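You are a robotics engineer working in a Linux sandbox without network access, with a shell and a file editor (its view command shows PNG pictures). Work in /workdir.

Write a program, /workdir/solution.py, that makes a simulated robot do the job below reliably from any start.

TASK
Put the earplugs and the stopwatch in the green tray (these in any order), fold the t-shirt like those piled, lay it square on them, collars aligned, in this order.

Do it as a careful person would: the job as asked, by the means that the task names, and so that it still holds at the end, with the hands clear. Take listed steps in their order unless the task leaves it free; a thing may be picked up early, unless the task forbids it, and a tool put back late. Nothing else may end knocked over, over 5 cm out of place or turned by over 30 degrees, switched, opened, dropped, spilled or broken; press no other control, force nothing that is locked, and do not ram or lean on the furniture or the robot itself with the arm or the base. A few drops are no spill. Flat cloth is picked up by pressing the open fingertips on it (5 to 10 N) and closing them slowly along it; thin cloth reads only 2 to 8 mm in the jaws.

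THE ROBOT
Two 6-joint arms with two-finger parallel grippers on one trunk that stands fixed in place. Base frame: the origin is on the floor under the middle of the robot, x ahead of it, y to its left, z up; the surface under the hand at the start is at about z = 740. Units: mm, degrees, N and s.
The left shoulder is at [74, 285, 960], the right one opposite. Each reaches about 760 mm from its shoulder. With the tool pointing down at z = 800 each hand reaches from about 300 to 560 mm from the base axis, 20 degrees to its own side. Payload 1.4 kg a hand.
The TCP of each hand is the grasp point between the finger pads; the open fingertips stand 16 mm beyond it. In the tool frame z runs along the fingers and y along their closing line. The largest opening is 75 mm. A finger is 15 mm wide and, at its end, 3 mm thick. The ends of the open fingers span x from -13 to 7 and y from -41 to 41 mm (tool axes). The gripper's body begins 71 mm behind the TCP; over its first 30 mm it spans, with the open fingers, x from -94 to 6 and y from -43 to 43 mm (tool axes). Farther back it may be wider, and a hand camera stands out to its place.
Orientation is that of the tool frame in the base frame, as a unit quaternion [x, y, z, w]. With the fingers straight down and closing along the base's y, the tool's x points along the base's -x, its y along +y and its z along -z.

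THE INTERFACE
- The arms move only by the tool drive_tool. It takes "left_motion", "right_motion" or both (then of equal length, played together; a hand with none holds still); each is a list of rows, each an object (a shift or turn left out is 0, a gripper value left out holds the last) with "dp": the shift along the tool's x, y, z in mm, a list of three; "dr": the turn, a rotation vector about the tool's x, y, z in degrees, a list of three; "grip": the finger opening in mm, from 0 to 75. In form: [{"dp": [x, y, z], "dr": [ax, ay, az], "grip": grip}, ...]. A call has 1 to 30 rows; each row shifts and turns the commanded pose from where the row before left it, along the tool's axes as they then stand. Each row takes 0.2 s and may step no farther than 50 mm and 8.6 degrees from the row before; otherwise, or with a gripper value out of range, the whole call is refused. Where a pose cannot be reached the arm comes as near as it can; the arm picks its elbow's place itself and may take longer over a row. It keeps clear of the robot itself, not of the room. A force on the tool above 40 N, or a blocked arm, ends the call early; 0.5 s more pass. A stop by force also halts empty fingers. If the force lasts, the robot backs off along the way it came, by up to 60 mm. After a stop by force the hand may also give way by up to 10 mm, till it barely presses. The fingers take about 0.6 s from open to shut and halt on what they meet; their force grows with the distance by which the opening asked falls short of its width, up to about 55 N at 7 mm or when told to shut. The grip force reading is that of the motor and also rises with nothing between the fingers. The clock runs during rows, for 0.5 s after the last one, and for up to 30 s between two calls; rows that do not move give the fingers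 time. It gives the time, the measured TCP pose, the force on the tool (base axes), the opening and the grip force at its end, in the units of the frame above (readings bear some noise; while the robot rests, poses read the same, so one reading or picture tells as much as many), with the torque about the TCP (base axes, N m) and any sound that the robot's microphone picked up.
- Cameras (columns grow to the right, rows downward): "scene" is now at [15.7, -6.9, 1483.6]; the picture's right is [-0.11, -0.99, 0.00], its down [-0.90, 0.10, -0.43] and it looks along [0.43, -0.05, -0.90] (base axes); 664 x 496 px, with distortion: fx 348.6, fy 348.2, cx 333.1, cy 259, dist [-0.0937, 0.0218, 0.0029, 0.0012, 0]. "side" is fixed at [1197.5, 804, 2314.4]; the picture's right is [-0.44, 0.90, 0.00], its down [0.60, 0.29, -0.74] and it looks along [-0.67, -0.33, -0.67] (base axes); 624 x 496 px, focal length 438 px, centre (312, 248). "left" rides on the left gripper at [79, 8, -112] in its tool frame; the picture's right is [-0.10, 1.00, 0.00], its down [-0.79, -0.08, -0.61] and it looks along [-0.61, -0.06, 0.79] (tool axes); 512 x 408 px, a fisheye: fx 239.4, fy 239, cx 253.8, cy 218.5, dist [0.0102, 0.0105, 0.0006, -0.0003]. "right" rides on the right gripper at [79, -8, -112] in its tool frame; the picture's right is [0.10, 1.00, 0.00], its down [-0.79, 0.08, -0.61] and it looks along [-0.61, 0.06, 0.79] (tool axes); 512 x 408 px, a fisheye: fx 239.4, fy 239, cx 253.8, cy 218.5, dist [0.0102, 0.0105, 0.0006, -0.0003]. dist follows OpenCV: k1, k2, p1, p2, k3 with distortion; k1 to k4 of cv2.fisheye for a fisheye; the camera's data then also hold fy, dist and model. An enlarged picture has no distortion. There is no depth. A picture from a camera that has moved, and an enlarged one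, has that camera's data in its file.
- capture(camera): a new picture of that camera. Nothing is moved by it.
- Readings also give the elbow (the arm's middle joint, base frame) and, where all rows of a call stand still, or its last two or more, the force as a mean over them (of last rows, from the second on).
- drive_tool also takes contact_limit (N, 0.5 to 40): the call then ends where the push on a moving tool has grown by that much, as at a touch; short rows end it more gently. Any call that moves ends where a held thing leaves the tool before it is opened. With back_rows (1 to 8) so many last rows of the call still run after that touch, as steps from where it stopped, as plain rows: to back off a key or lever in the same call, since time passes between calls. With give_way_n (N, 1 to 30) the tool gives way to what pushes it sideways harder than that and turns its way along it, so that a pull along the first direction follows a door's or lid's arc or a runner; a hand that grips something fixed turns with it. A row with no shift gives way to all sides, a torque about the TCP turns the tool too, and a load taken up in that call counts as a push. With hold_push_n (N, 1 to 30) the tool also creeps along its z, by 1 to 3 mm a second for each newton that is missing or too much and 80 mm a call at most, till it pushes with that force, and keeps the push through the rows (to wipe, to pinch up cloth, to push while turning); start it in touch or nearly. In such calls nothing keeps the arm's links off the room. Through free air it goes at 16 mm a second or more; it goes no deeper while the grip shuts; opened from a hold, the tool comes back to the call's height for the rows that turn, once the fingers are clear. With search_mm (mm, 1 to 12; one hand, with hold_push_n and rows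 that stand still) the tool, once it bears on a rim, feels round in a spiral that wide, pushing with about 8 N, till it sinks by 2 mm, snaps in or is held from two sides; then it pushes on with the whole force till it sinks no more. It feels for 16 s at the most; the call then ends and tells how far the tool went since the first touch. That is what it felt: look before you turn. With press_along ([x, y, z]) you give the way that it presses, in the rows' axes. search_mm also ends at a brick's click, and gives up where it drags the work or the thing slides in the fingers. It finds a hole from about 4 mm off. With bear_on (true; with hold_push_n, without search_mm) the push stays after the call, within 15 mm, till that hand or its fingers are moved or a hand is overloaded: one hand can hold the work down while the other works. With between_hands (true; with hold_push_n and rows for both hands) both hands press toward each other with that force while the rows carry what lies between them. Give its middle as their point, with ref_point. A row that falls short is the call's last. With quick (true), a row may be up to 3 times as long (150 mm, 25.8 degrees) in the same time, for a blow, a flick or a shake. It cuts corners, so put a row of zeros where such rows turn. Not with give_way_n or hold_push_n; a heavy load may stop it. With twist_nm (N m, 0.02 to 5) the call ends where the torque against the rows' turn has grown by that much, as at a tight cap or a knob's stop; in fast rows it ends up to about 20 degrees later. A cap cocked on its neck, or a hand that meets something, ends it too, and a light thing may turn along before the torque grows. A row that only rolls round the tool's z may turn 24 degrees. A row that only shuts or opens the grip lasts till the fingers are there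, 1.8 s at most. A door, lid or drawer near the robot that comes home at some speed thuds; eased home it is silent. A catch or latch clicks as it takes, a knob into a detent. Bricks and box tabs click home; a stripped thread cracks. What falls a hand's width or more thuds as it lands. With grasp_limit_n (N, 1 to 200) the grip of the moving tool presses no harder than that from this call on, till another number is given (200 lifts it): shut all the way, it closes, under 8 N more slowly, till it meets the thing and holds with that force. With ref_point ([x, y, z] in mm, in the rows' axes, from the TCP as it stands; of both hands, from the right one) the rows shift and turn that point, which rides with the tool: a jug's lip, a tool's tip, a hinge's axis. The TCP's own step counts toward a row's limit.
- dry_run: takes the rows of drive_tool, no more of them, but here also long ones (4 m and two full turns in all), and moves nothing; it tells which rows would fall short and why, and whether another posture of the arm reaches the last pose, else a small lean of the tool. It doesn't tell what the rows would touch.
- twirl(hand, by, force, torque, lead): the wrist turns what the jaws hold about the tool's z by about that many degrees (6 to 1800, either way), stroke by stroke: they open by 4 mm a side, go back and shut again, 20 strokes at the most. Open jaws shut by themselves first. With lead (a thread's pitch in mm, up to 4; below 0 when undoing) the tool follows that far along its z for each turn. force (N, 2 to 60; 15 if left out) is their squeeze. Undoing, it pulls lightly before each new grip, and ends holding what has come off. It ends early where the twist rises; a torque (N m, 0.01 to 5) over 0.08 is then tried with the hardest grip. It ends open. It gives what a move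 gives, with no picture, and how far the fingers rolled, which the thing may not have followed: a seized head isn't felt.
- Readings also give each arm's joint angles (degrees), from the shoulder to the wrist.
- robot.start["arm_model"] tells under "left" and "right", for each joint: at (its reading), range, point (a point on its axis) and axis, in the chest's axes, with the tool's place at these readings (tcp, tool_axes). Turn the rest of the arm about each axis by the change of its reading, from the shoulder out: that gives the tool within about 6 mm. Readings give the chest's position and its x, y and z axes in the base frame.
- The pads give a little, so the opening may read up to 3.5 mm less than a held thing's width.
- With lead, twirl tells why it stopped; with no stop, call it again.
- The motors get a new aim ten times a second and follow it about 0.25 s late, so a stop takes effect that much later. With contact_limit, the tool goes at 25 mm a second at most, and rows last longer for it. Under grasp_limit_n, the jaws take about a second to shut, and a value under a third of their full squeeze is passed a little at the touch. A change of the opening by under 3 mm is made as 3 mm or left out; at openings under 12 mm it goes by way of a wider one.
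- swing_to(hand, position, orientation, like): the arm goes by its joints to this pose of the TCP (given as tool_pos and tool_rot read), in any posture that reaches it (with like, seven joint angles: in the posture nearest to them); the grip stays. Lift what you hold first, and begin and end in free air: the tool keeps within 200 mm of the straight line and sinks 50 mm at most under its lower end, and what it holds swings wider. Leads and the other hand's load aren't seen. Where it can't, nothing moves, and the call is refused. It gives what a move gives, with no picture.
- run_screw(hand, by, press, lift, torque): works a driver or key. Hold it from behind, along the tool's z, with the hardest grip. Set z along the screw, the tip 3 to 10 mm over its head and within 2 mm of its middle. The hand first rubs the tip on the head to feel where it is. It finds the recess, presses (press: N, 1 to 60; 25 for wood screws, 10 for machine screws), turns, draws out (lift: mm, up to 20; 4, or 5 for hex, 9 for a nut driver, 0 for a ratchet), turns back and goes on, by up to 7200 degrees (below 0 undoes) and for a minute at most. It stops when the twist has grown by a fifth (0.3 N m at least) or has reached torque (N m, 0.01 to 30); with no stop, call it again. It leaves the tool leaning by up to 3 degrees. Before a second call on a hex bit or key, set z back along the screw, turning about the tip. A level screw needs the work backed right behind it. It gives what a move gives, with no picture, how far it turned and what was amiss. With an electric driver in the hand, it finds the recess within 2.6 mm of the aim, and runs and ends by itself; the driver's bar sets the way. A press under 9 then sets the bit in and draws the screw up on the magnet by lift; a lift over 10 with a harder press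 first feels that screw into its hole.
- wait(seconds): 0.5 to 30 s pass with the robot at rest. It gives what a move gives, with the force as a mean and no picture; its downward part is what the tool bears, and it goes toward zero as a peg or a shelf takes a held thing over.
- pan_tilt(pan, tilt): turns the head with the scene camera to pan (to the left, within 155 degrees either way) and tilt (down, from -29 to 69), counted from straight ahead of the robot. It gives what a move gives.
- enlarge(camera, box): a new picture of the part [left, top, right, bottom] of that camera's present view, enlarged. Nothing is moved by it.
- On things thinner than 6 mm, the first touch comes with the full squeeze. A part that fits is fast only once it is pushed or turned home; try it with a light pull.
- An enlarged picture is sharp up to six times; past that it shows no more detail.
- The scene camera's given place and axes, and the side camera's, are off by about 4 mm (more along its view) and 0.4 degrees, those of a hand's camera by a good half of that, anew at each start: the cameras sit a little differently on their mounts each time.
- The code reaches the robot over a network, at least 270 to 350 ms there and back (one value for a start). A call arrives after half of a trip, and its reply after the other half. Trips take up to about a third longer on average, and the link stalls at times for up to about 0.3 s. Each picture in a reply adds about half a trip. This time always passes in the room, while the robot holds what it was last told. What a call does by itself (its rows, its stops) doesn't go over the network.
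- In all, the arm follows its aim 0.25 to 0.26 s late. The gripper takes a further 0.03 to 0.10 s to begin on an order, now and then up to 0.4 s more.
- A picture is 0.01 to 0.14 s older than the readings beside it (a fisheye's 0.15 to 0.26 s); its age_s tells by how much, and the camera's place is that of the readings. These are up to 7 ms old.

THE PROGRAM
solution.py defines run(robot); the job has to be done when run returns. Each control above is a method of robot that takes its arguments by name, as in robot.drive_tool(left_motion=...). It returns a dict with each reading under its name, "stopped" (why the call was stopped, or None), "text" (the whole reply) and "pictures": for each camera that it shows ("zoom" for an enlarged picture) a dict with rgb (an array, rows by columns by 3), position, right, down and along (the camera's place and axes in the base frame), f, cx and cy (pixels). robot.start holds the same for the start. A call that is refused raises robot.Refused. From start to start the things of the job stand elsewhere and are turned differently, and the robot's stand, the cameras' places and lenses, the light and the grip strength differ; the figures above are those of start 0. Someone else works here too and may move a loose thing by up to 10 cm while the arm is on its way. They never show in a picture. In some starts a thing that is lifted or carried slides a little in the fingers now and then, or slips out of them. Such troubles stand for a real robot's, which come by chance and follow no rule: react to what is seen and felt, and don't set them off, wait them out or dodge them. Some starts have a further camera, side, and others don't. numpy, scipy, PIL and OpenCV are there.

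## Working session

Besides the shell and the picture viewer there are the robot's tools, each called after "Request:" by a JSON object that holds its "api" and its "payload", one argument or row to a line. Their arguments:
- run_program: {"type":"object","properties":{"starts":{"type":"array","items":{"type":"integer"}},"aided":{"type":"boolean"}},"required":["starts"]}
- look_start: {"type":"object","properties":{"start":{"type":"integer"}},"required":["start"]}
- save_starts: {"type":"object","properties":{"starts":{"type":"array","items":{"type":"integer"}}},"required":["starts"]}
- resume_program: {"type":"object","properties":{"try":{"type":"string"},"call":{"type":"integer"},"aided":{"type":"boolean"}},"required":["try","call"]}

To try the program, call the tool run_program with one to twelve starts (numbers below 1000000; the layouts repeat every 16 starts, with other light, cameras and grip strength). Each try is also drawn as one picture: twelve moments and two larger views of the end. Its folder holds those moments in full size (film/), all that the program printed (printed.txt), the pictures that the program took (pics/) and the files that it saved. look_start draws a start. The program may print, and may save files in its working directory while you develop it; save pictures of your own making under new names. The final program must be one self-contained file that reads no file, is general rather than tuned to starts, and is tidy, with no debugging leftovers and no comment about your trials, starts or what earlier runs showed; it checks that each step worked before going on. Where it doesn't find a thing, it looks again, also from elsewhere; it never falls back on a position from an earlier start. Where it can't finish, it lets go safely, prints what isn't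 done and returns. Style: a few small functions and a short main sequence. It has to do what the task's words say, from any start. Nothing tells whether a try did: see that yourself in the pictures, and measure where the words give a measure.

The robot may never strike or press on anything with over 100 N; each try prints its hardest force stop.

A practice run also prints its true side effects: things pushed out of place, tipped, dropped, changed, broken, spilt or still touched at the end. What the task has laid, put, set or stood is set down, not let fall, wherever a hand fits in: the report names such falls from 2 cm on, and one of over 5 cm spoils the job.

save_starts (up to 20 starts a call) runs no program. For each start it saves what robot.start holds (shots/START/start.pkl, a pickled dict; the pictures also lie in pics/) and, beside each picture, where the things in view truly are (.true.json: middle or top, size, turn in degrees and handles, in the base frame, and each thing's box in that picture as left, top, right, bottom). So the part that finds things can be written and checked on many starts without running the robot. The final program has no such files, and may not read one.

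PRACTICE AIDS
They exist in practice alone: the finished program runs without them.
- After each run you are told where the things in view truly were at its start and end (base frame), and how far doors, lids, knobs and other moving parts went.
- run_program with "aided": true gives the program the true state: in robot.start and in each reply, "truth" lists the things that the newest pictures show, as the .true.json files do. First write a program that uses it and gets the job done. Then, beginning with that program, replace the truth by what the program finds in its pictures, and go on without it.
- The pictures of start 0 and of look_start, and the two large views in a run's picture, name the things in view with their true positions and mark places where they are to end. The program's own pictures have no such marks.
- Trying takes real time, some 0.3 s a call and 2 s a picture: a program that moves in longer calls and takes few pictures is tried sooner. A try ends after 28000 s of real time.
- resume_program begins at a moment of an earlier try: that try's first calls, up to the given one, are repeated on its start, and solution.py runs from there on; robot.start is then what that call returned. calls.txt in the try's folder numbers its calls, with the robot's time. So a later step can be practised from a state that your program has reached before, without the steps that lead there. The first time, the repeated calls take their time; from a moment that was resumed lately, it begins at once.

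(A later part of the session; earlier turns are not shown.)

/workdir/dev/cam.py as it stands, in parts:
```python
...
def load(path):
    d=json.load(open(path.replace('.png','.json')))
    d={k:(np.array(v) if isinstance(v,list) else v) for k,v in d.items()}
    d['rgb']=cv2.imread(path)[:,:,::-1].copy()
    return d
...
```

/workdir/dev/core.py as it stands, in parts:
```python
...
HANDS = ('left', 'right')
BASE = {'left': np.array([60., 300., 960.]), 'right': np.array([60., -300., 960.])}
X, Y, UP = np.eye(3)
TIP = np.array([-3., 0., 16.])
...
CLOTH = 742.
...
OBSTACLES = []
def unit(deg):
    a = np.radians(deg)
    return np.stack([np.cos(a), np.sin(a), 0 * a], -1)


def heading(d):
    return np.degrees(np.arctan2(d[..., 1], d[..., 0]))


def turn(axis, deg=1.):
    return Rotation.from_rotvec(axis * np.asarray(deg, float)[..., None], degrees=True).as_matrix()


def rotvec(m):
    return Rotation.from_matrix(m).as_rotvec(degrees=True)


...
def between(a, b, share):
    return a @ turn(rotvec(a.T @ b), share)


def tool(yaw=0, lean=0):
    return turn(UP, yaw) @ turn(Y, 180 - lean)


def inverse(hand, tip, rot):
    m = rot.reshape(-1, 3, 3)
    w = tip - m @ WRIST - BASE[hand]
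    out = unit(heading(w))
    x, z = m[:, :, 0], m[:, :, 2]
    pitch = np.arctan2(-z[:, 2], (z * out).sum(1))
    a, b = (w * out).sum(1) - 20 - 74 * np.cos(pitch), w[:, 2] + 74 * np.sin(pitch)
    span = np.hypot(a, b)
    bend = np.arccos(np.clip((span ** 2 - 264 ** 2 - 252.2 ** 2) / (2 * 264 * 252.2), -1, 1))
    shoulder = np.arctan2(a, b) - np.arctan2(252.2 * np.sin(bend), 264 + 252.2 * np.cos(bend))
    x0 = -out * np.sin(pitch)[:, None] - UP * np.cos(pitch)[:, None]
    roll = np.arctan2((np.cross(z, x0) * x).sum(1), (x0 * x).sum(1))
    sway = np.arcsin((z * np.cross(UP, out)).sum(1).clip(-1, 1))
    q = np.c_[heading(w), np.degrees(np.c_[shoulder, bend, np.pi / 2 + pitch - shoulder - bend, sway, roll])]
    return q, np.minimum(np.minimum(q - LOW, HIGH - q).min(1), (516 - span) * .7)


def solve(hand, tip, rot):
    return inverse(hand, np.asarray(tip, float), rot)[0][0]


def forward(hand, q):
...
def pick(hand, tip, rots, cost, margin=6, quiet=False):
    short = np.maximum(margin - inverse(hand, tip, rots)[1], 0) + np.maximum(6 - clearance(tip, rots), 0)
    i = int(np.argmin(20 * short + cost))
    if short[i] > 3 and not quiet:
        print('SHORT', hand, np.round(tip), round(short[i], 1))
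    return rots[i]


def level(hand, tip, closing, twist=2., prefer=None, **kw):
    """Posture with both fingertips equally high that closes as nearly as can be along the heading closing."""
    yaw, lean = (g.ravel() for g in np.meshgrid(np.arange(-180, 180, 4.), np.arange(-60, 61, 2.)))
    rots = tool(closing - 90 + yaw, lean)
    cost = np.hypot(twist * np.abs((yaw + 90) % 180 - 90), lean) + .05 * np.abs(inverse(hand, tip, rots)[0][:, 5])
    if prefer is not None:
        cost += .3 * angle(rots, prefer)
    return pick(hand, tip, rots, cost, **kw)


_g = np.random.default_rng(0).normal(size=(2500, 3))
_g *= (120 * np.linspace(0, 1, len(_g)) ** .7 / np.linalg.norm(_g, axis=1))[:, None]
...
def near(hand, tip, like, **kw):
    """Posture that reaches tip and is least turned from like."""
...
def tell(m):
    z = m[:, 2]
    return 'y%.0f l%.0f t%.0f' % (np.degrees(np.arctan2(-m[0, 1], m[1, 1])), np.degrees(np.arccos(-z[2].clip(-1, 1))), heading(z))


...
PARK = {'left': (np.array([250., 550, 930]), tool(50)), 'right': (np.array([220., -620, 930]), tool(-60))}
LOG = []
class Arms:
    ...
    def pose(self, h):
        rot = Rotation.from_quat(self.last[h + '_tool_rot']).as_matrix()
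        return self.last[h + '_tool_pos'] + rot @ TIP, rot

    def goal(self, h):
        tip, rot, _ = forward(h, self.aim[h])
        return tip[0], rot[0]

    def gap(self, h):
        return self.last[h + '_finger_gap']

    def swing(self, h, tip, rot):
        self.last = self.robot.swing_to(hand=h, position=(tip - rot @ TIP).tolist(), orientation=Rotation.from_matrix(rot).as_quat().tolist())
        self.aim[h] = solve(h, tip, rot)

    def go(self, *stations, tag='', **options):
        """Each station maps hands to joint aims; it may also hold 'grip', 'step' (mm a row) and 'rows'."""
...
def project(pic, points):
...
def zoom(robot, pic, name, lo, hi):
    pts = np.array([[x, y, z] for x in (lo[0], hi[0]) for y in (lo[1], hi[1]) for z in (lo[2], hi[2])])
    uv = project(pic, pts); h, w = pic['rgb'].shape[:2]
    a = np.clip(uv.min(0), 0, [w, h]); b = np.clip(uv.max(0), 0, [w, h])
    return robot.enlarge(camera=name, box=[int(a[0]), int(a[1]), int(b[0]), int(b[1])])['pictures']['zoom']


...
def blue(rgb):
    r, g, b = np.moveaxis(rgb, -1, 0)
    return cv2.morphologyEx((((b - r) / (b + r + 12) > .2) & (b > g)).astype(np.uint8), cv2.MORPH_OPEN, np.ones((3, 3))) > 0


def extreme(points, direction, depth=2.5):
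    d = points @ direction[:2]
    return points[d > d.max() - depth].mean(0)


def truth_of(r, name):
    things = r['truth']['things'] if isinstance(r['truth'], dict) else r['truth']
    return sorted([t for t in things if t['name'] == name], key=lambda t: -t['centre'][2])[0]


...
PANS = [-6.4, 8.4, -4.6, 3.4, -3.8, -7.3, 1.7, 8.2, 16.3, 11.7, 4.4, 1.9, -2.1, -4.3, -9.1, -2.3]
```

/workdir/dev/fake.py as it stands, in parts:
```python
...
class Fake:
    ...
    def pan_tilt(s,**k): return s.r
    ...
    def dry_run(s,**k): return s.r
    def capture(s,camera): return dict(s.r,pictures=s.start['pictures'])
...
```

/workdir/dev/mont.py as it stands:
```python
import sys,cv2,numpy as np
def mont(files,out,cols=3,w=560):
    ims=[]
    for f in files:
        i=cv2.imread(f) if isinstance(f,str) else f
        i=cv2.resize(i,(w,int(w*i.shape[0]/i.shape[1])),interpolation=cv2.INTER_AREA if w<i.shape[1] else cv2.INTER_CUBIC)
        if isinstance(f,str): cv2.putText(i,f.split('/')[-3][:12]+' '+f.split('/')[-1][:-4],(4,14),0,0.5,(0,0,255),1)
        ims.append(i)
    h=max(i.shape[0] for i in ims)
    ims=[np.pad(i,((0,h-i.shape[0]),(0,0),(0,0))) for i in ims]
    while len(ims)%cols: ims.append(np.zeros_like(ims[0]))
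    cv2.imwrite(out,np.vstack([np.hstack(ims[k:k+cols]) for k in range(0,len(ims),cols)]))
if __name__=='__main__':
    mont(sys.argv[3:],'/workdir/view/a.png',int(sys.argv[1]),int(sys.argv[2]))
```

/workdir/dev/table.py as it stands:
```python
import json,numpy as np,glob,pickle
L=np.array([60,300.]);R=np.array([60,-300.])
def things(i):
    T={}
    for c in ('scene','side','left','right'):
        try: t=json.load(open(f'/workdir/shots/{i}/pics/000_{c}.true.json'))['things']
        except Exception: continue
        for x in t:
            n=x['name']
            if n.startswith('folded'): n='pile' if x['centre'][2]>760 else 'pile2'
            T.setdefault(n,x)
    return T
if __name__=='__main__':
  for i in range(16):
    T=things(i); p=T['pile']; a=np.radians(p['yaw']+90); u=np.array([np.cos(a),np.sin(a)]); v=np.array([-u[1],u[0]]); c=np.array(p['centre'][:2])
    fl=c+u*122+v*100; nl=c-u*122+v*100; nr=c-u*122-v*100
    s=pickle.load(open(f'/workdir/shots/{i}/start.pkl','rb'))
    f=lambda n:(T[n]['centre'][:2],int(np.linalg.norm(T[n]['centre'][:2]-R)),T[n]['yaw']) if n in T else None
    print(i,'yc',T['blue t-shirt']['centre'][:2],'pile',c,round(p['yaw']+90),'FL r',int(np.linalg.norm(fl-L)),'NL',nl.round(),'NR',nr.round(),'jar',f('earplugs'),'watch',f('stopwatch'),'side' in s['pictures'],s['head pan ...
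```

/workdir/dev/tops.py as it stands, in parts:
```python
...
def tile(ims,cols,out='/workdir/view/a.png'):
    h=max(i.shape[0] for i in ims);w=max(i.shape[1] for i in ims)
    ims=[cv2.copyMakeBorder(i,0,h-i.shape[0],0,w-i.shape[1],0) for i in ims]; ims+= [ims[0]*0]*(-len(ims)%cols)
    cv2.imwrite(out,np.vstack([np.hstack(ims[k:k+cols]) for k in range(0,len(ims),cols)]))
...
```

```bash
cd /workdir; ls runs/006_start13/pics | grep png | tr '\n' ' '; python3 dev/mont.py 3 512 $(ls /workdir/runs/006_start13/pics/*_right.png | tail -3) $(ls /workdir/runs/006_start9/pics/*_left.png | tail -3)
```

```text
000_left.png 000_right.png 000_scene.png 000_side.png 004_scene.png 006_right.png 009_right.png 013_right.png 016_zoom.png 018_left.png 021_left.png 025_left.png 028_zoom.png 
```

View /workdir/view/a.png

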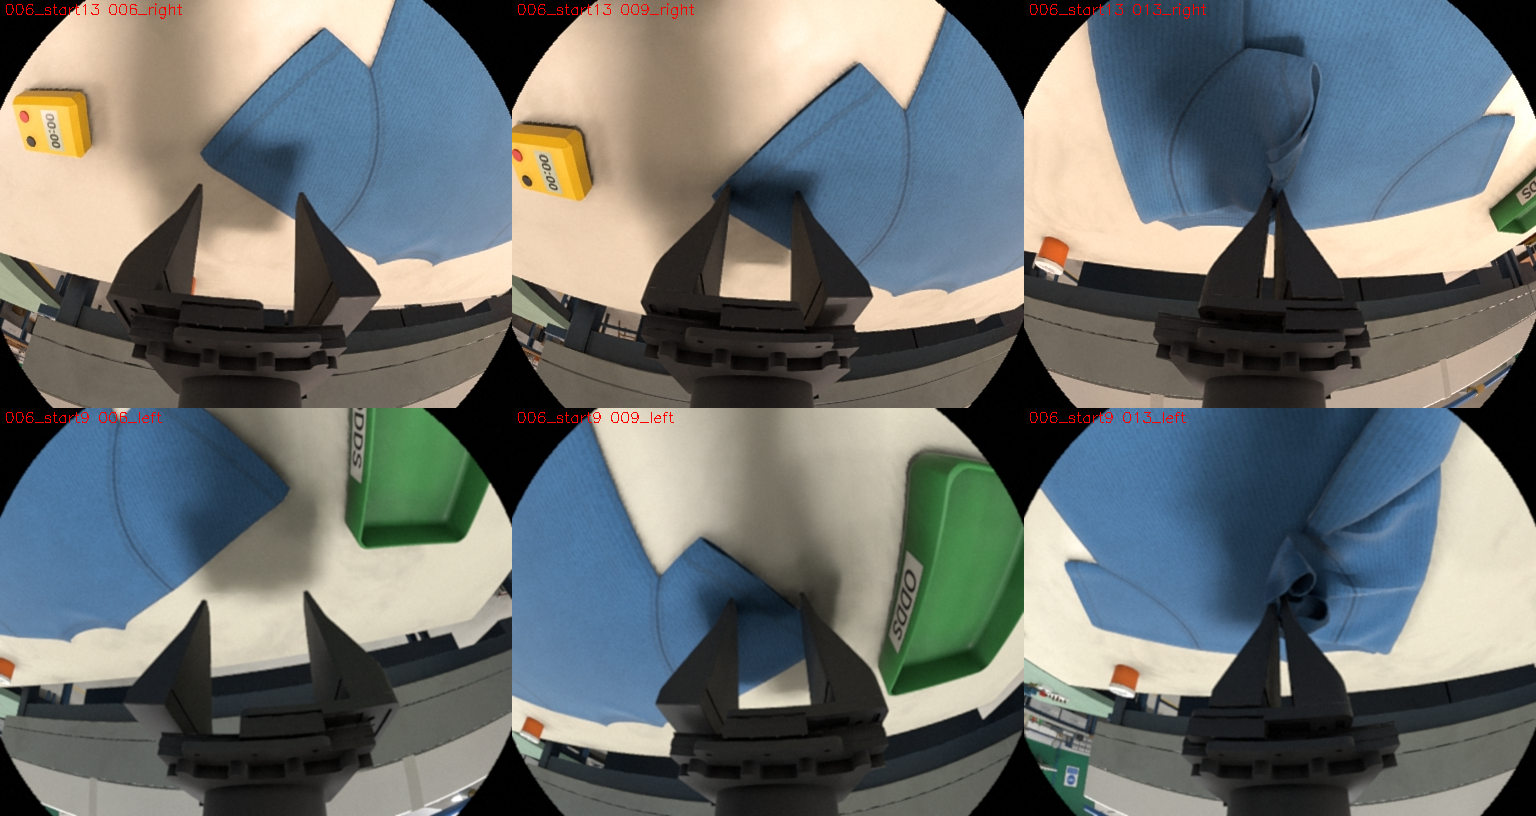

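```bash
cd /workdir/dev; cat > see.py <<'E'


from scipy.ndimage import map_coordinates
from scipy.optimize import least_squares

GRID = np.stack(np.meshgrid(np.arange(140., 860, 1.5), np.arange(-700., 700, 1.5), indexing='ij'), -1)


def plan(pic, z):
    """The picture's colours at the places of GRID on the level z."""
    uv = project(pic, np.dstack([GRID, np.full(GRID.shape[:2], z)])).astype(np.float32)
    return cv2.remap(cv2.GaussianBlur(pic['rgb'], (0, 0), .6), uv[..., 0], uv[..., 1], cv2.INTER_LINEAR).astype(np.float32)


def patches(mask, least=0):
    n, label, stats, _ = cv2.connectedComponentsWithStats(mask.astype(np.uint8), connectivity=4)
    return [label == i for i in np.argsort(-stats[:, 4]) if i and stats[i, 4] * 2.25 >= least]


def filled(mask):
    from scipy.ndimage import binary_fill_holes
    return binary_fill_holes(mask)


def shirt_mask(pic):
    return filled(patches(blue(plan(pic, 745)))[0])


def rays(pic, uv):
    p = (uv - [pic['cx'], pic['cy']]) / [pic['f'], pic['fy']]
    seen = t = np.linalg.norm(p, axis=1) + 1e-9
    for _ in range(6):
        t = seen / np.polyval(np.r_[pic['dist'][::-1], 1], t * t)
    return np.c_[p * (np.sin(t) / seen)[:, None], np.cos(t)] @ np.array([pic['right'], pic['down'], pic['along']])


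def hand_error(pic, tip, mask):
    """Where the fingertips truly are less where they are read, from the shirt's outline in the hand's picture."""
    rgb = cv2.GaussianBlur(pic['rgb'], (0, 0), .8).astype(np.float32)
    cloth = blue(rgb)
    red = rgb[..., 0]
    bare = ~cloth & (red > 1.25 * np.median(red[cloth]) + 25)
    rim = cloth & ~(cv2.erode(cloth.astype(np.uint8), np.ones((3, 3))) > 0) & (cv2.dilate(bare.astype(np.uint8), np.ones((7, 7))) > 0)
    d = rays(pic, np.argwhere(rim)[:, ::-1].astype(float))
    m = mask.astype(np.uint8)
    field = 1.5 * (cv2.distanceTransform(1 - m, cv2.DIST_L2, 5) - cv2.distanceTransform(m, cv2.DIST_L2, 5))

    def landing(e):
        r = turn(e[3:])
        eye, ray = tip + e[:3] + r @ (pic['position'] - tip), d @ r.T
        far = (745 - eye[2]) / np.minimum(ray[:, 2], -.05)
        p = eye[:2] + far[:, None] * ray[:, :2]
        return p, map_coordinates(field, ((p - GRID[0, 0]) / 1.5).T, order=1, mode='nearest'), far

    p, off, far = landing(np.zeros(6))
    keep = (far < 420) & (d[:, 2] < -.25) & (p[:, 0] > 215) & (np.abs(off) < 15 + .15 * far)
    d, weight = d[keep], 100 * np.sqrt(-d[keep, 2]) / far[keep]
    if len(d) < 60:
        return None
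    e = np.zeros(6)
    for scale in (4, 1):
        e = least_squares(lambda e: np.r_[landing(e)[1] * weight, e[:3] / 3, e[3:] / 2], e, loss='cauchy', f_scale=scale).x
    res = np.abs(landing(e)[1] * weight)
    return e, len(d), (res < 1).mean(), landing(e)[0], p[keep]
E
cat core.py see.py > _t.py; cat > t1.py <<'E'
from _t import *
from cam import load
import glob
from tops import tile
ims=[]
for s in (0,2,13,14,4,7,12,6,9,10):
    D=f'/workdir/runs/006_start{s}/pics/'
    sc=load(sorted(glob.glob(D+'*scene.png'))[-1]); z=load(sorted(glob.glob(D+'*zoom.png'))[0])
    fs=sorted(f for f in glob.glob(D+'*.png') if ('left' in f or 'right' in f) and '/000' not in f)
    log=json.load(open(D+'../log.json'))
    for j,(f,ref) in enumerate(((fs[0],sc),(fs[1],sc),(fs[3],z),(fs[4],z))):
        x=[l for l in log if l['tag'] in('hover','press')][j]
        pic=load(f); tip=forward(x['h'],x['q'])[0][0]; m=shirt_mask(ref); t=time.time()
        r=hand_error(pic,tip,m)
        if r is None: print(s,'none'); continue
        print(s,x['h'][0],x['tag'],'z',round(tip[2]),r[0].round(1),r[1],round(r[2],2),end=' | ' if j%2==0 else '\n')
        if j==0 or j==2:
            im=np.dstack([m*90+60]*3).astype(np.uint8)
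            for P,c in ((r[4],(0,0,255)),(r[3],(0,255,0))):
                ij=((P-GRID[0,0])/1.5).astype(int).clip(0,np.array(m.shape)-1); im[ij[:,0],ij[:,1]]=c
            ims.append(im[400:10:-1,720:220:-1])
tile(ims[:12],4)
E
python3 t1.py
```

```text
0 r hover z 779 [ 2.1  4.5  0.3  0.7  1.7 -1.8] 408 0.7 | 0 r press z 741 [4.9 6.9 0.3 3.6 3.8 0.4] 422 0.8
0 l hover z 761 [-7.6  2.9  0.1 -0.4  2.9  1.2] 391 0.95 | 0 l press z 744 [-7.5  4.2 -0.1 -3.8  0.2 -0.3] 384 0.65
2 r hover z 778 [-2.7  9.   0.3  1.8  4.1  1.2] 491 0.91 | 2 r press z 742 [-2.1 10.6  3.5  1.   2.2  0.3] 523 0.81
2 l hover z 772 [-7.3 -0.   0.   0.4 -3.9  0.7] 507 0.75 | 2 l press z 728 [ 4.3 -0.1  0.7 -1.8 -2.2  0.8] 590 0.43
13 r hover z 778 [-0.   5.   0.8  0.2  4.1 -0.3] 385 0.9 | 13 r press z 742 [-0.1  4.8  4.6  0.8  2.3  0.2] 410 0.84
13 l hover z 776 [-8.1 -3.4  4.  -0.8  0.3  1.4] 552 0.97 | 13 l press z 741 [-4.  -2.7  7.5 -1.1  0.3  0.8] 503 0.89
14 r hover z 766 [-10.2  10.8   0.7   2.    7.8   2.6] 613 0.89 | 14 r press z 744 [-0.1  1.2 -0.7  0.6 25.1  1.7] 574 0.45
14 l hover z 767 [-11.2   4.9   5.8  -0.2   2.    4.8] 491 0.94 | 14 l press z 740 [-8.6  8.6  7.8 -0.8  2.9  4.8] 499 0.89
4 r hover z 777 [ 5.7  3.7  1.   0.5 -0.5 -1.4] 547 0.69 | 4 r press z 743 [ 4.3  7.4  9.6 -0.3 -2.   0.7] 531 0.83
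4 l hover z 777 [ 0.9 -0.3  0.4  0.1 -0.3  0.7] 465 0.89 | 4 l press z 741 [ 4.  -0.2  4.7  0.1 -0.4  0.6] 482 0.82
7 r hover z 769 [-5.2  2.8 -0.1  0.1  6.2  0.3] 490 0.86 | 7 r press z 741 [-6.2  4.2  0.5 -0.8  4.8 -0.7] 403 0.71
7 l hover z 774 [-2.9  1.   0.4 -0.4 -2.9  0.3] 497 0.91 | 7 l press z 740 [ 0.5  3.5  0.3 -2.3 -2.2  0.6] 517 0.71
12 r hover z 776 [ 5.7 12.3 -0.1 -0.1  3.2  1.1] 477 0.81 | 12 r press z 741 [ 9.1 11.   0.8 -0.1  2.6  0.2] 513 0.65
12 l hover z 775 [-0.7  4.1  0.2  2.2 -0.2 -1.2] 454 0.87 | 12 l press z 742 [ 4.8  6.2  0.5  1.  -0.3 -1. ] 536 0.73
6 l hover z 777 [ 0.7  0.2  0.2 -0.3  0.2 -2.3] 356 0.79 | 6 l press z 741 [ 4.2  0.4  0.2 -0.1 -0.  -1.2] 444 0.55
6 r hover z 774 [ 0.2  3.1  1.   1.7 -1.1 -2.9] 542 0.87 | 6 r press z 741 [ 2.2  4.3  1.5  1.4 -2.1 -3.1] 521 0.75
9 l hover z 778 [25.5 12.5  8.1 -0.1 -1.3  6.5] 212 0.84 | 9 l press z 753 [-11.8  -1.   -0.1  -0.6  -2.4  -0.7] 417 0.71
9 r hover z 779 [-10.3  -7.5  -0.3  -1.9   3.3   3.6] 460 0.94 | 9 r press z 743 [ -8.6 -10.7   0.   -0.7   3.    3.6] 540 0.9
10 l hover z 768 [-0.8 -4.8 -0.  -0.5  0.7 -1.5] 369 0.8 | 10 l press z 741 [-0.3 -4.5  0.3 -0.2  0.5 -0.2] 319 0.64
10 r hover z 775 [-1.2 -2.5  0.5 -0.4 -1.5  1.6] 460 0.85 | 10 r press z 741 [-0.2 -2.7  0.3  0.1 -1.7  0.3] 477 0.75
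```

View /workdir/view/a.png

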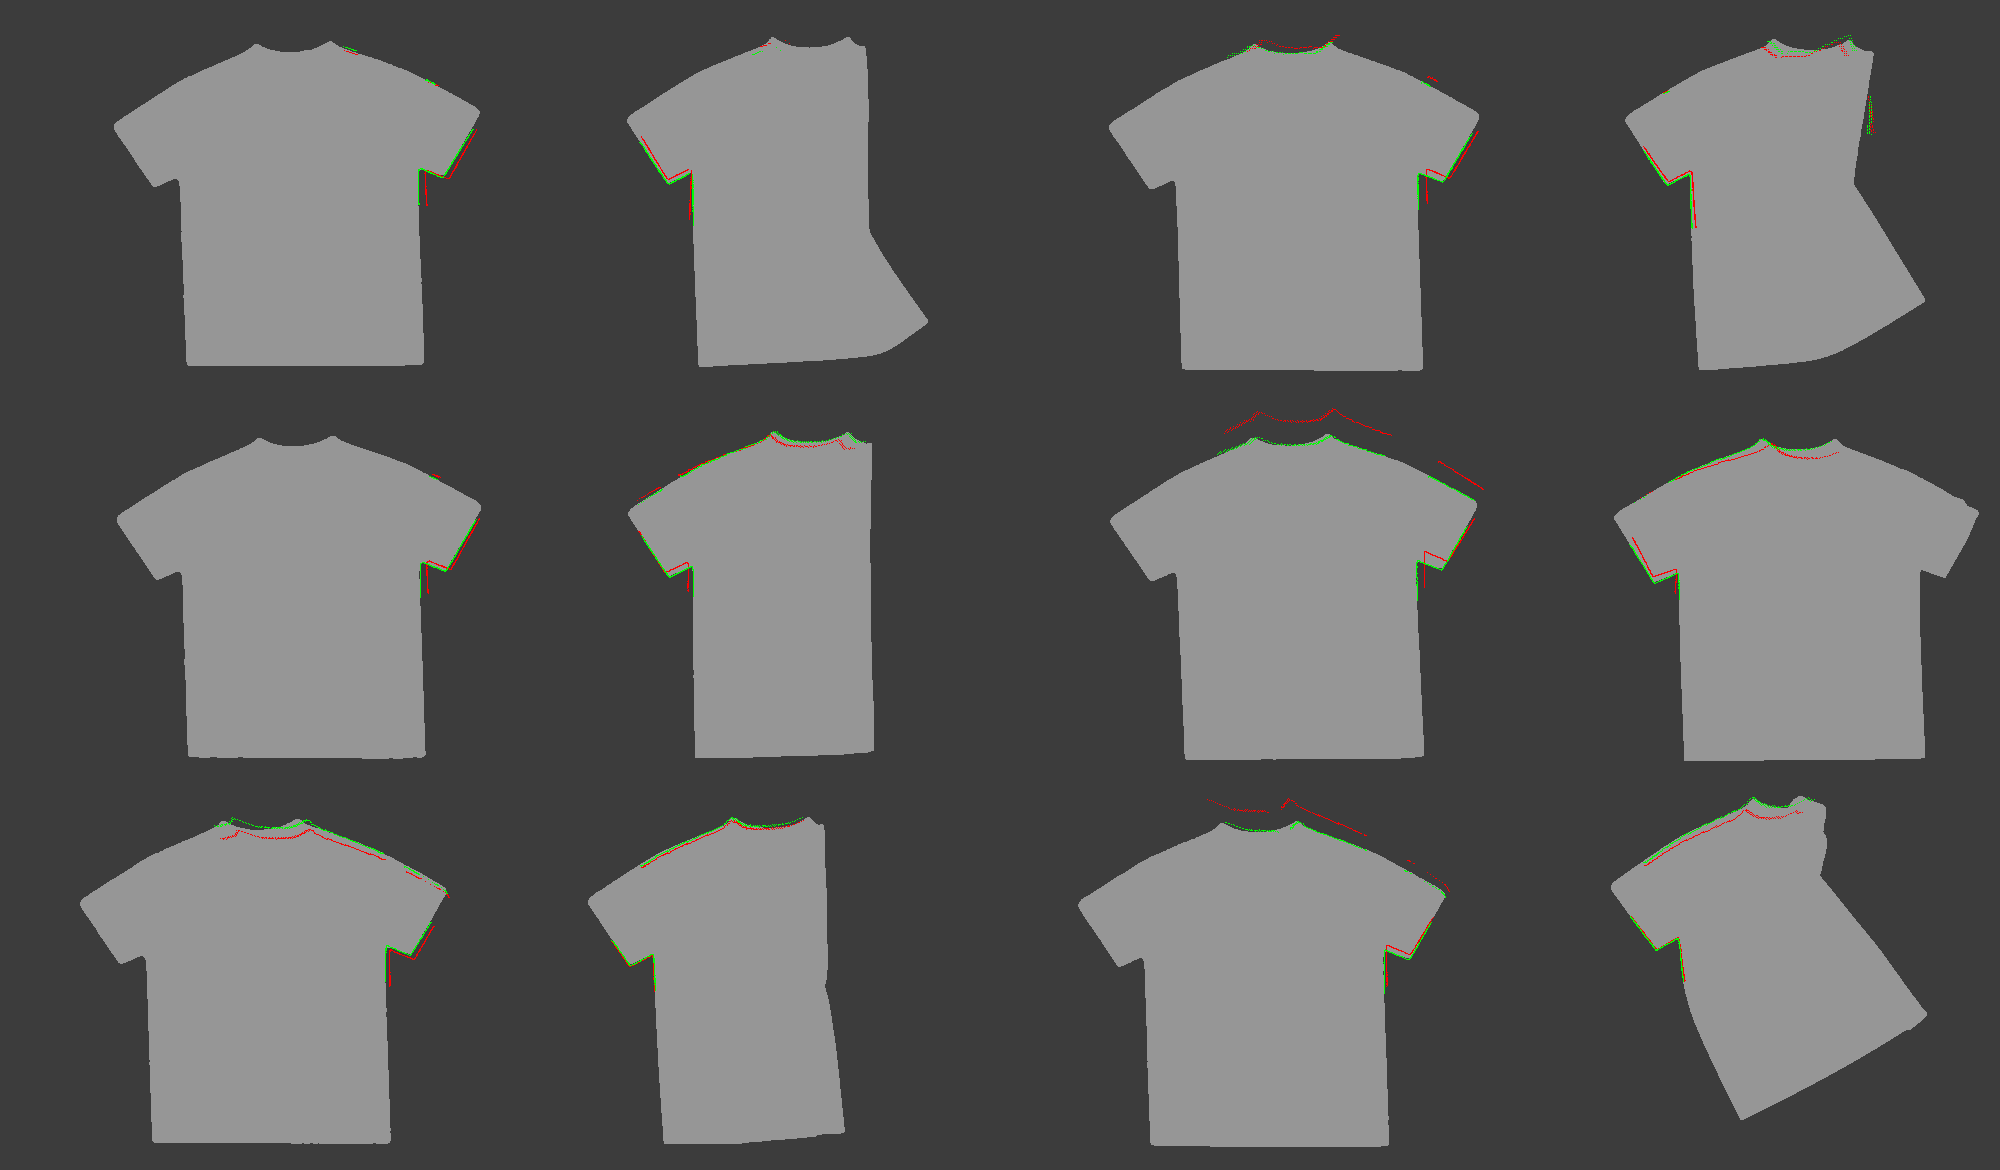

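```bash
cd /workdir/dev; python3 - <<'E'
s=open('see.py').read()
s=s.replace("bare = ~cloth & (red > 1.25 * np.median(red[cloth]) + 25)","bare = ~cloth & (red > .42 * np.percentile(red[~cloth], 85))")
s=s.replace("field = 1.5 * (cv2.distanceTransform(1 - m, cv2.DIST_L2, 5) - cv2.distanceTransform(m, cv2.DIST_L2, 5))","field = 1.5 * cv2.GaussianBlur(cv2.distanceTransform(1 - m, cv2.DIST_L2, 5) - cv2.distanceTransform(m, cv2.DIST_L2, 5), (0, 0), 1).astype(float)")
s=s.replace("for scale in (4, 1):","for scale in (5, 1.5):")
open('see.py','w').write(s)
s=open('core.py').read()
i=s.index('def level'); j=s.index('_g = np.random')
s=s[:i]+'''def level(hand, tip, yaw, lean=0, twist=2., either=True, **kw):
    """Posture with both fingertips equally high and the elbow well bent, as near as can be to tool(yaw, lean)."""
    off, leans = (g.ravel() for g in np.meshgrid(np.arange(-180, 180, 4.), np.arange(-60, 61, 2.)))
    rots = tool(yaw + off, leans)
    q = inverse(hand, tip, rots)[0]
    off = np.abs((off + 90) % 180 - 90 if either else off)
    return pick(hand, tip, rots, np.hypot(twist * off, leans - lean) + .05 * np.abs(q[:, 5]) + 1.5 * np.maximum(55 - q[:, 2], 0), **kw)


'''+s[j:]
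s=s.replace("(516 - span) * .7)","(516 - span) * .4)")
s+='''

BALLS = np.array([(-44, 0, -130), (-44, 0, -90), (-70, 25, -70), (-70, -25, -70), (-15, 25, -70), (-15, -25, -70), (-15, 20, -25), (-15, -20, -25), (-3, 20, 5), (-3, -20, 5), (82, 0, -115), (40, 0, -113)]) - TIP
RADII = np.array([40] * 5 + [45] + [40] * 8 + [28] * 4 + [22, 22, 12, 12, 24, 10])


def apart(ql, qr):
    def balls(h, q):
        t, r, p = forward(h, q); f = np.linspace(0, 1, 6)[:-1, None]
        return np.concatenate([p[0, 0] + (p[0, 1] - p[0, 0]) * f, p[0, 1] + (p[0, 2] - p[0, 1]) * f, p[0, 2:], t + BALLS @ r[0].T])
    return (np.linalg.norm(balls('left', ql)[:, None] - balls('right', qr), axis=-1) - RADII[:, None] - RADII).min()
'''
open('core.py','w').write(s)
E
cat core.py see.py > _t.py; python3 t1.py | head -8
cat > e5.py <<'E'


def at_z(p, z=CLOTH):
    return np.array([p[0], p[1], z])


def look(robot, pic):
    return shirt_mask(zoom(robot, pic, 'scene', (170, -400, 740), (790, 420, 740)))


def flat_frame(mask):
    pts = GRID[mask]
    v = Y
    for _ in range(3):
        u = np.cross(v, UP)
        left, right = (extreme(pts, .26 * u + s * v) for s in (1, -1))
        v = unit(heading(left - right))
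    u = np.cross(v, UP)
    return at_z((left + right) / 2), u, v, np.linalg.norm(left - right) / 2


def edge(mask, u, v, lo=.04, hi=.9):
    """Line fitted to the outline on the side v: a point, its direction and the worst stray."""
    pts = GRID[mask]
    a, b = pts @ u[:2], pts @ v[:2]
    cuts = a.min() + np.linspace(lo, hi, 30) * np.ptp(a)
    side = np.array([b[np.abs(a - c) < 2].max() for c in cuts])
    k = np.polyfit(cuts, side, 1)
    d = u + k[0] * v
    return at_z(u * cuts.mean() + v * side.mean()), d / np.linalg.norm(d), np.abs(side - np.polyval(k, cuts)).max()


def path(a, tips, ends=None, step=35):
    """Stations that lead each hand's fingertips along its points, turning evenly to the end posture."""
    st = [{'step': step} for _ in next(iter(tips.values()))]
    for h, pts in tips.items():
        rot = a.goal(h)[1]
        end = near(h, pts[-1], (ends or {}).get(h, rot))
        for i, p in enumerate(pts):
            st[i][h] = solve(h, p, near(h, p, between(rot, end, (i + 1) / len(pts))))
    if len(tips) == 2:
        print('apart', round(min(apart(s['left'], s['right']) for s in st)), end=' ')
    return st


def pinch(robot, a, mask, spots, rots, sweep, opening, depth=1.):
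    hands = list(spots)
    a.go({**{h: solve(h, spots[h] + UP * 130, near(h, spots[h] + UP * 130, rots[h])) for h in hands}, 'grip': opening},
         {**{h: solve(h, spots[h] + UP * 25, rots[h]) for h in hands}, 'step': 30}, {'rows': 1}, tag='hover')
    if len(hands) == 2:
        print('apart', round(apart(a.aim['left'], a.aim['right'])), end=' ')
    aim, err, push = {}, {}, {}
    for h in hands:
        r = hand_error(robot.capture(camera=h)['pictures'][h], a.pose(h)[0], mask)
        err[h] = r[0][:3] * [1, 1, 0] if r else 0 * UP
        lag = (a.goal(h)[0] - a.pose(h)[0]) * [1, 1, 0]
        aim[h] = spots[h] - err[h] + .6 * lag
        out = (spots[h] - BASE[h]) * [1, 1, 0]
        push[h] = -(8 + .048 * np.linalg.norm(out)) * depth * (UP + .25 * out / np.linalg.norm(out))
    a.go({**{h: solve(h, aim[h] + UP * 15, rots[h]) for h in hands}, 'rows': 2}, {**{h: solve(h, aim[h] - UP * 10, rots[h]) for h in hands}, 'step': 14},
         {**{h: solve(h, aim[h] + push[h], rots[h]) for h in hands}, 'step': 14}, tag='press')
    for h in hands:
        print(h[0], tell(rots[h]), 'err', err[h][:2].round(), 'at', (a.pose(h)[0] + err[h] - spots[h]).round(), 'F', round(a.last[h + '_force'][2]), end=' ')
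        robot.capture(camera=h)
    a.go(*[{**{h: solve(h, aim[h] + push[h] + sweep * (opening - g) / 2 - UP * .2 * i, rots[h]) for h in hands}, 'grip': g} for i, g in enumerate(np.linspace(opening, 0, 4)[1:])], tag='close')
    print('gap', [a.gap(h) for h in hands])
    return err


def release(robot, a, hands, opening=45, away=0 * UP):
    print('end', [(tell(a.goal(h)[1]), (a.pose(h)[0] - a.goal(h)[0]).round().tolist(), a.gap(h)) for h in hands])
    for h in hands:
        robot.capture(camera=h)
    goals = {h: a.goal(h) for h in hands}
    a.go({**{h: solve(h, p + UP, r) for h, (p, r) in goals.items()}, 'grip': opening, 'rows': 3},
         {h: solve(h, p + away + UP * 100, near(h, p + away + UP * 100, r)) for h, (p, r) in goals.items()}, {h: solve(h, *PARK[h]) for h in hands}, tag='away')


def arc(start, end, height, n=8):
    t = np.radians(np.linspace(0, 180, n + 1)[1:])[:, None]
    return start + (end - start) * (1 - np.cos(t)) / 2 + UP * height * np.sin(t)


def fold_flap(robot, a, mask, inset, opening, du, high):
    o, u, v, span = flat_frame(mask)
    out = unit(heading(v) + 10)
    spot = o + v * (span - 10 - opening / 2) - u * inset
    err = pinch(robot, a, mask, {'left': spot}, {'left': level('left', spot, heading(out) - 90)}, -out, opening)['left']
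    held = spot - out * opening / 2
    d = (held - o) @ v - 105
    a.go(*path(a, {'left': arc(held, held - v * (2 * d - 5) + u * du + UP * 25, high * d - 12) - err}), tag='flap')
    release(robot, a, ['left'])


def turn_over(robot, a, mask, pile_edge, where, opening, bite, height):
    p, u, stray = edge(mask, X, Y)
    v = np.cross(UP, u)
    top = ((GRID[mask] - p[:2]) @ u[:2]).max()
    print('edge', p.round(), round(heading(u), 1), round(stray))
    spots = {h: p + u * (top - 510 + w) - v * (bite - opening / 2) for h, w in where.items()}
    err = pinch(robot, a, mask, spots, {h: level(h, s, heading(u)) for h, s in spots.items()}, -v, opening)
    pull = max(0, max(pile_edge + 45, -270 if len(where) == 1 else -200) - (p[1] - 410))
    tips = {}
    for h, s in spots.items():
        held = s - v * opening / 2
        taut = u * 4 * (1 if h == 'left' else -1) * (len(where) - 1)
        lead = [held + UP * 12] + [held + UP * 18 + v * pull * f for f in (.33, .67, 1)]
        tips[h] = np.r_[lead, arc(lead[-1], lead[-1] - v * 2 * (207 - bite) + UP * 5, height - 20)] - err[h] + taut
    print('pull', round(pull), end=' ')
    a.go(*path(a, tips), tag='page')
    release(robot, a, list(where))


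def lay(robot, a, mask, pile, opening):
    (pl, ul, sl), (pr, ur, sr) = edge(mask, X, Y), edge(mask, X, -Y)
    u = unit(heading(ul + ur)); v = np.cross(UP, u)
    along = GRID[mask] @ u[:2]
    print('strip', pl.round(), pr.round(), round(heading(ul), 1), round(heading(ur), 1), round(sl), round(sr), 'len', round(np.ptp(along)))
    mid = along.max() - 256
    spots = {}
    for h, s in (('left', 1), ('right', -1)):
        b = s * (s * GRID[mask][np.abs(along - mid) < 20] @ v[:2]).max()
        spots[h] = at_z(u * mid + v * (b - s * 20))
    rots = {'left': level('left', spots['left'], heading(u) - 90, 36, either=False), 'right': level('right', spots['right'], heading(u) - 90, -20, either=False)}
    err = pinch(robot, a, mask, spots, rots, 0 * UP, opening)
    half = np.linalg.norm(spots['left'] - spots['right']) / 2 + 4
    pu = unit(pile['yaw'] + 90); pv = np.cross(UP, pu)
    hang = 256 - opening / 2
    end = at_z(pile['centre'], 781 + 22) + pu * (122 + 10 - hang)
    end += pu * max(0, 203 + half * abs(pv[0]) - end[0])
    start = (spots['left'] + spots['right']) / 2
    def within(c, w):
        d = (c + w * half - BASE['left']) * [1, 1, 0]
        return c - d * max(0, 1 - 742 / np.linalg.norm(d))
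    far = end + pu * (hang + 5) + UP * hang
    up = [(start + UP * z, v) for z in (20, 90, 160, 230, far[2] + 10 - CLOTH)]
    over = [(up[-1][0] + (far - up[-1][0]) * f, unit(heading(v) + (heading(pv) - heading(v)) * f)) for f in (.33, .67, 1)]
    down = [(end + pu * (hang - 15) * f + UP * (hang - 45) * f, pv) for f in np.linspace(1, 0, 6)]
    tips = lambda way: {h: np.array([within(c, w) + s * w * half for c, w in way]) - err[h] for h, s in (('left', 1), ('right', -1))}
    a.go(*path(a, tips(up + over), {h: turn(UP, heading(pv) - heading(v)) @ rots[h] for h in HANDS}, 40), {'rows': 2}, tag='carry')
    print([(tell(a.goal(h)[1]), (a.pose(h)[0] - a.goal(h)[0]).round().tolist(), a.gap(h)) for h in HANDS])
    robot.capture(camera='scene')
    if 'side' in robot.start['pictures']:
        zoom(robot, robot.start['pictures']['side'], 'side', at_z(far, 740) - [250, 200, 0], far + [100, 200, 50])
    a.go(*path(a, tips(down), {h: turn(UP, heading(pv) - heading(v)) @ rots[h] for h in HANDS}, 25), tag='lay')
    release(robot, a, list(HANDS), 35, X * 25)


def plate_test(robot, a):
    import re
    rot = turn(Y, 35) @ tool(-90)
    for g in (0, 75):
        a.go({'left': a.aim['left'] + .05, 'grip': g, 'rows': 4})
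        tips, rots, _ = forward('left', np.linspace(a.aim['left'], solve('left', [260, 100, 800], rot), 8))
        tips = np.r_[tips, [[230 - 4 * i, 100, 800] for i in range(20)]]; rots = np.r_[rots, [rot] * 20]
        rows = [{'dp': (r0.T @ dp).tolist(), 'dr': rotvec(r0.T @ r1).tolist()} for dp, r0, r1 in zip(np.diff(tips - rots @ TIP, axis=0), rots, rots[1:])]
        m = re.search(r'\(row (\d+): ([^;]*)', robot.dry_run(left_motion=rows)['text'])
        print('plate', g, m and (tips[int(m.group(1))][0], m.group(2)))


def run(robot):
    a = Arms(robot)
    k = PANS.index(robot.start['head pan, tilt'][0])
    pile = truth_of(robot.start, 'folded blue t-shirt')
    OBSTACLES.append((np.array(pile['centre'][:2]), np.array([130, 120]), 785))
    one, two, wide = {'left': 255}, {'left': 400, 'right': 100}, {'left': 440, 'right': 60}
    flap, page, last = {
        0: ((10, 44, 15, .6), (one, 45, 35, 50), 40),
        2: ((10, 44, 15, .45), (two, 45, 35, 60), 55),
        13: ((22, 44, 15, .6), (wide, 45, 35, 100), 40),
        14: ((22, 44, 25, .45), (one, 45, 28, 110), 55),
        4: ((10, 44, 25, .7), (two, 45, 28, 110), 40),
        7: ((22, 44, 5, .6), (wide, 45, 28, 50), 55),
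        12: ((10, 44, 5, .45), (one, 55, 45, 160), 40),
        5: ((22, 44, 15, .7), (two, 55, 45, 150), 40),
        9: ((10, 44, 25, .6), (one, 45, 35, 80), 55),
        15: ((22, 44, 15, .45), (two, 45, 35, 80), 40)}[k]
    for h in HANDS:
        a.swing(h, *PARK[h])
    if k == 0:
        plate_test(robot, a)
    robot.pan_tilt(pan=0, tilt=62)
    pic = robot.capture(camera='scene')['pictures']['scene']
    fold_flap(robot, a, look(robot, pic), *flap)
    turn_over(robot, a, look(robot, pic), pile['centre'][1] + 110 + 122 * abs(unit(pile['yaw'] + 90)[1]), *page)
    lay(robot, a, look(robot, pic), pile, last)
    c = np.array(pile['centre'])
    zoom(robot, pic, 'scene', c - [170, 170, 30], c + [170, 170, 30])
E
cat core.py see.py e5.py > ../solution.py
cat > fake2.py <<'E'
"""fake run with synthetic masks"""
import sys,importlib.util,numpy as np,cv2
sys.path.insert(0,'/workdir/dev')
from fake import Fake
from table import things
sp=importlib.util.spec_from_file_location('sol','/workdir/solution.py');m=importlib.util.module_from_spec(sp);sp.loader.exec_module(m)
def poly(i,pts,shift=0):
    c=np.array(things(i)['blue t-shirt']['own_corners']); o=(c[0]+c[1])[:2]/2; v=(c[1]-c[0])[:2]; v/=np.linalg.norm(v); u=np.array([v[1],-v[0]])
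    P=np.array([o+u*a+v*(b+shift) for a,b in pts]); im=np.zeros(m.GRID.shape[:2],np.uint8)
    cv2.fillPoly(im,[((P-m.GRID[0,0])/1.5)[:,::-1].round().astype(np.int32)],1); return im>0
half=[(0,182),(300,178),(297,228),(386,275),(465,150),(510,55)]; cut=[(0,105),(487,105),(510,55)]
mir=lambda h:[(a,-b) for a,b in h[::-1]]
for i in map(int,sys.argv[1:]):
    print('==',i); f=Fake(i); m.OBSTACLES.clear(); m.LOG.clear(); n=[0]
    def look(*a):
        n[0]+=1
        if n[0]==1: return poly(i,half+[(484,0)]+mir(half))
        if n[0]==2: return poly(i,cut+[(484,0)]+mir(half))
        y=m.forward('left',[l for l in m.LOG if l['tag']=='page' and l['h']=='left'][-1]['q'])[0][0][1]
        return poly(i,cut+[(484,0)]+mir(cut),y-35+105-things(i)['blue t-shirt']['centre'][1])
    m.look=look; m.hand_error=lambda *a:None
    m.run(f); print('T',round(f.r['time_s']))
E
cd /tmp; time python3 /workdir/dev/fake2.py 0 13 5 9 15
```

```text
0 r hover z 779 [ 7.8  2.1 -3.8  6.8  5.3  1.4] 654 0.79 | 0 r press z 741 [5.2 7.4 0.1 5.4 2.7 0.5] 601 0.78
0 l hover z 761 [-8.8  3.  -0.9 -1.9  0.8  2.1] 680 0.74 | 0 l press z 744 [-8.   9.1  7.8 -2.   2.   0. ] 734 0.57
2 r hover z 778 [-3.1  9.2  0.4  1.8  3.8  1.2] 641 0.97 | 2 r press z 742 [-2.1 11.   3.1  1.5  2.5  0.8] 671 0.88
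2 l hover z 772 [-9.1 -0.2  2.6  1.2 -4.9  1.1] 627 0.89 | 2 l press z 728 [ 4.1  2.9 11.6  0.4 -4.8  0.7] 720 0.74
13 r hover z 778 [ 0.   1.9 -2.7 12.1  1.5  2.4] 758 0.75 | 13 r press z 742 [-0.2  6.6  3.2  6.6 -2.3 -0.3] 481 0.86
13 l hover z 776 [-7.3 -2.9  4.6 -1.3  1.   1. ] 640 0.97 | 13 l press z 741 [-4.  -2.5  6.8 -1.6  0.4  0.9] 639 0.9
14 r hover z 766 [-10.   10.9   1.5   2.1   8.1   2.9] 659 0.96 | 14 r press z 744 [-17.7  11.9  -3.    2.4   8.4   3.3] 633 0.95
14 l hover z 767 [-10.1   5.4   6.5  -0.9   3.3   4.4] 583 0.99 | 14 l press z 740 [-8.4  8.6  8.  -1.   3.2  4.7] 565 0.97
== 0
plate 0 None
plate 75 None
l y12 l16 t12 err [0. 0.] at [ -8.   2. -32.] F 0 gap [4]
end [('y7 l35 t-16', [0.0, 0.0, 0.0], 4)]
edge [423.  35. 742.] 2.1 1
l y2 l6 t2 err [0. 0.] at [ -6.   5. -30.] F 0 gap [4]
pull 105 end [('y-2 l38 t-44', [0.0, 0.0, 0.0], 4)]
strip [427. -64. 742.] [ 427. -274.  742.] 2.1 2.0 1 1 len 510
apart 73 l y-88 l36 t-88 err [0. 0.] at [ -6.   6. -34.] F 0 r y-88 l14 t92 err [0. 0.] at [ -7.  -1. -27.] F -1 gap [4, 4]
apart 86 [('y-72 l81 t-70', [0.0, 0.0, 0.0], 4), ('y-92 l23 t4', [0.0, -0.0, 0.0], 4)]
apart 120 end [('y-94 l73 t-116', [0.0, 0.0, 0.0], 4), ('y-89 l14 t91', [0.0, -0.0, 0.0], 4)]
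T 72
== 13
l y12 l14 t12 err [0. 0.] at [ -8.   2. -32.] F 0 gap [4]
end [('y9 l32 t-17', [0.0, -0.0, 0.0], 4)]
edge [423.  35. 742.] 2.1 1
apart 29 l y-6 l46 t-6 err [0. 0.] at [ -9.   4. -38.] F 0 r y2 l12 t-178 err [0. 0.] at [ -3.  -6. -25.] F -1 gap [4, 4]
pull 175 apart 32 end [('y-8 l63 t-34', [0.0, 0.0, 0.0], 4), ('y2 l12 t-178', [0.0, 0.0, 0.0], 4)]
strip [424.  13. 742.] [ 424. -197.  742.] 1.9 2.0 1 1 len 511
apart 90 l y-88 l36 t-88 err [0. 0.] at [ -6.   5. -31.] F 0 r y-88 l20 t92 err [0. 0.] at [ -6.  -2. -27.] F -1 gap [4, 4]
apart 103 [('y-71 l81 t-68', [0.0, -0.0, 0.0], 4), ('y-101 l26 t16', [0.0, 0.0, 0.0], 4)]
apart 81 end [('y-94 l52 t-97', [0.0, -0.0, -0.0], 4), ('y-91 l20 t89', [0.0, 0.0, 0.0], 4)]
T 70
== 5
l y12 l24 t12 err [0. 0.] at [ -8.   1. -34.] F -1 gap [4]
end [('y7 l38 t-7', [0.0, -0.0, 0.0], 4)]
edge [473.  84. 742.] 2.1 1
apart 1 l y-2 l44 t-2 err [0. 0.] at [ -9.   3. -37.] F -1 r y2 l0 t2 err [0. 0.] at [ -4.  -6. -30.] F 0 gap [4, 4]
pull 126 apart 9 end [('y0 l64 t-28', [0.0, -0.0, 0.0], 4), ('y2 l0 t9', [0.0, -0.0, 0.0], 4)]
strip [476.  22. 742.] [ 476. -189.  742.] 2.1 2.1 1 1 len 511
apart 74 l y-88 l36 t-88 err [0. 0.] at [ -7.   5. -33.] F -1 r y-88 l14 t92 err [0. 0.] at [ -7.  -2. -30.] F 0 gap [4, 4]
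apart 88 [('y-74 l82 t-70', [0.0, -0.0, 0.0], 4), ('y-103 l24 t13', [0.0, 0.0, 0.0], 4)]
apart 81 end [('y-95 l36 t-95', [0.0, -0.0, 0.0], 4), ('y-95 l14 t85', [0.0, 0.0, 0.0], 4)]
T 69
== 9
l y12 l12 t12 err [0. 0.] at [ -8.  -0. -32.] F 0 gap [4]
end [('y12 l21 t-3', [0.0, -0.0, 0.0], 4)]
edge [423. 185. 742.] 2.1 1
l y2 l0 t2 err [0. 0.] at [ -6.   2. -27.] F 0 gap [4]
pull 132 end [('y2 l9 t-38', [0.0, 0.0, 0.0], 4)]
strip [425. 113. 742.] [425. -97. 742.] 2.1 2.1 1 1 len 511
apart 46 l y-88 l36 t-88 err [0. 0.] at [ -6.   3. -29.] F 0 r y-84 l4 t96 err [0. 0.] at [ -6.  -4. -29.] F -1 gap [4, 4]
apart 55 [('y-82 l49 t-76', [0.0, 0.0, 0.0], 4), ('y-83 l14 t11', [0.0, -0.0, 0.0], 4)]
apart 57 end [('y-114 l51 t-141', [0.0, 0.0, 0.0], 4), ('y-80 l4 t100', [0.0, -0.0, 0.0], 4)]
T 61
== 15
l y12 l10 t12 err [0. 0.] at [ -8.  -0. -31.] F 0 gap [4]
end [('y13 l16 t-2', [0.0, 0.0, 0.0], 4)]
edge [423. 185. 742.] 2.1 1
apart 28 l y2 l22 t2 err [0. 0.] at [ -8.   2. -34.] F 0 r y-178 l10 t2 err [0. 0.] at [ -4.  -7. -33.] F -1 gap [4, 4]
pull 132 apart 14 end [('y-2 l38 t-14', [0.0, -0.0, 0.0], 4), ('y169 l12 t-19', [0.0, 0.0, 0.0], 4)]
strip [425. 118. 742.] [425. -92. 742.] 1.9 2.0 1 1 len 511
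apart 74 l y-88 l36 t-88 err [0. 0.] at [ -6.   3. -29.] F 0 r y-88 l14 t92 err [0. 0.] at [ -6.  -4. -29.] F -1 gap [4, 4]
apart 86 [('y-85 l69 t-76', [0.0, -0.0, 0.0], 4), ('y-111 l19 t26', [0.0, -0.0, 0.0], 4)]
apart 64 end [('y-107 l36 t-107', [0.0, -0.0, 0.0], 4), ('y-98 l26 t145', [0.0, -0.0, 0.0], 4)]
T 68
real	0m7.081s
user	0m7.012s
sys	0m0.208s
```

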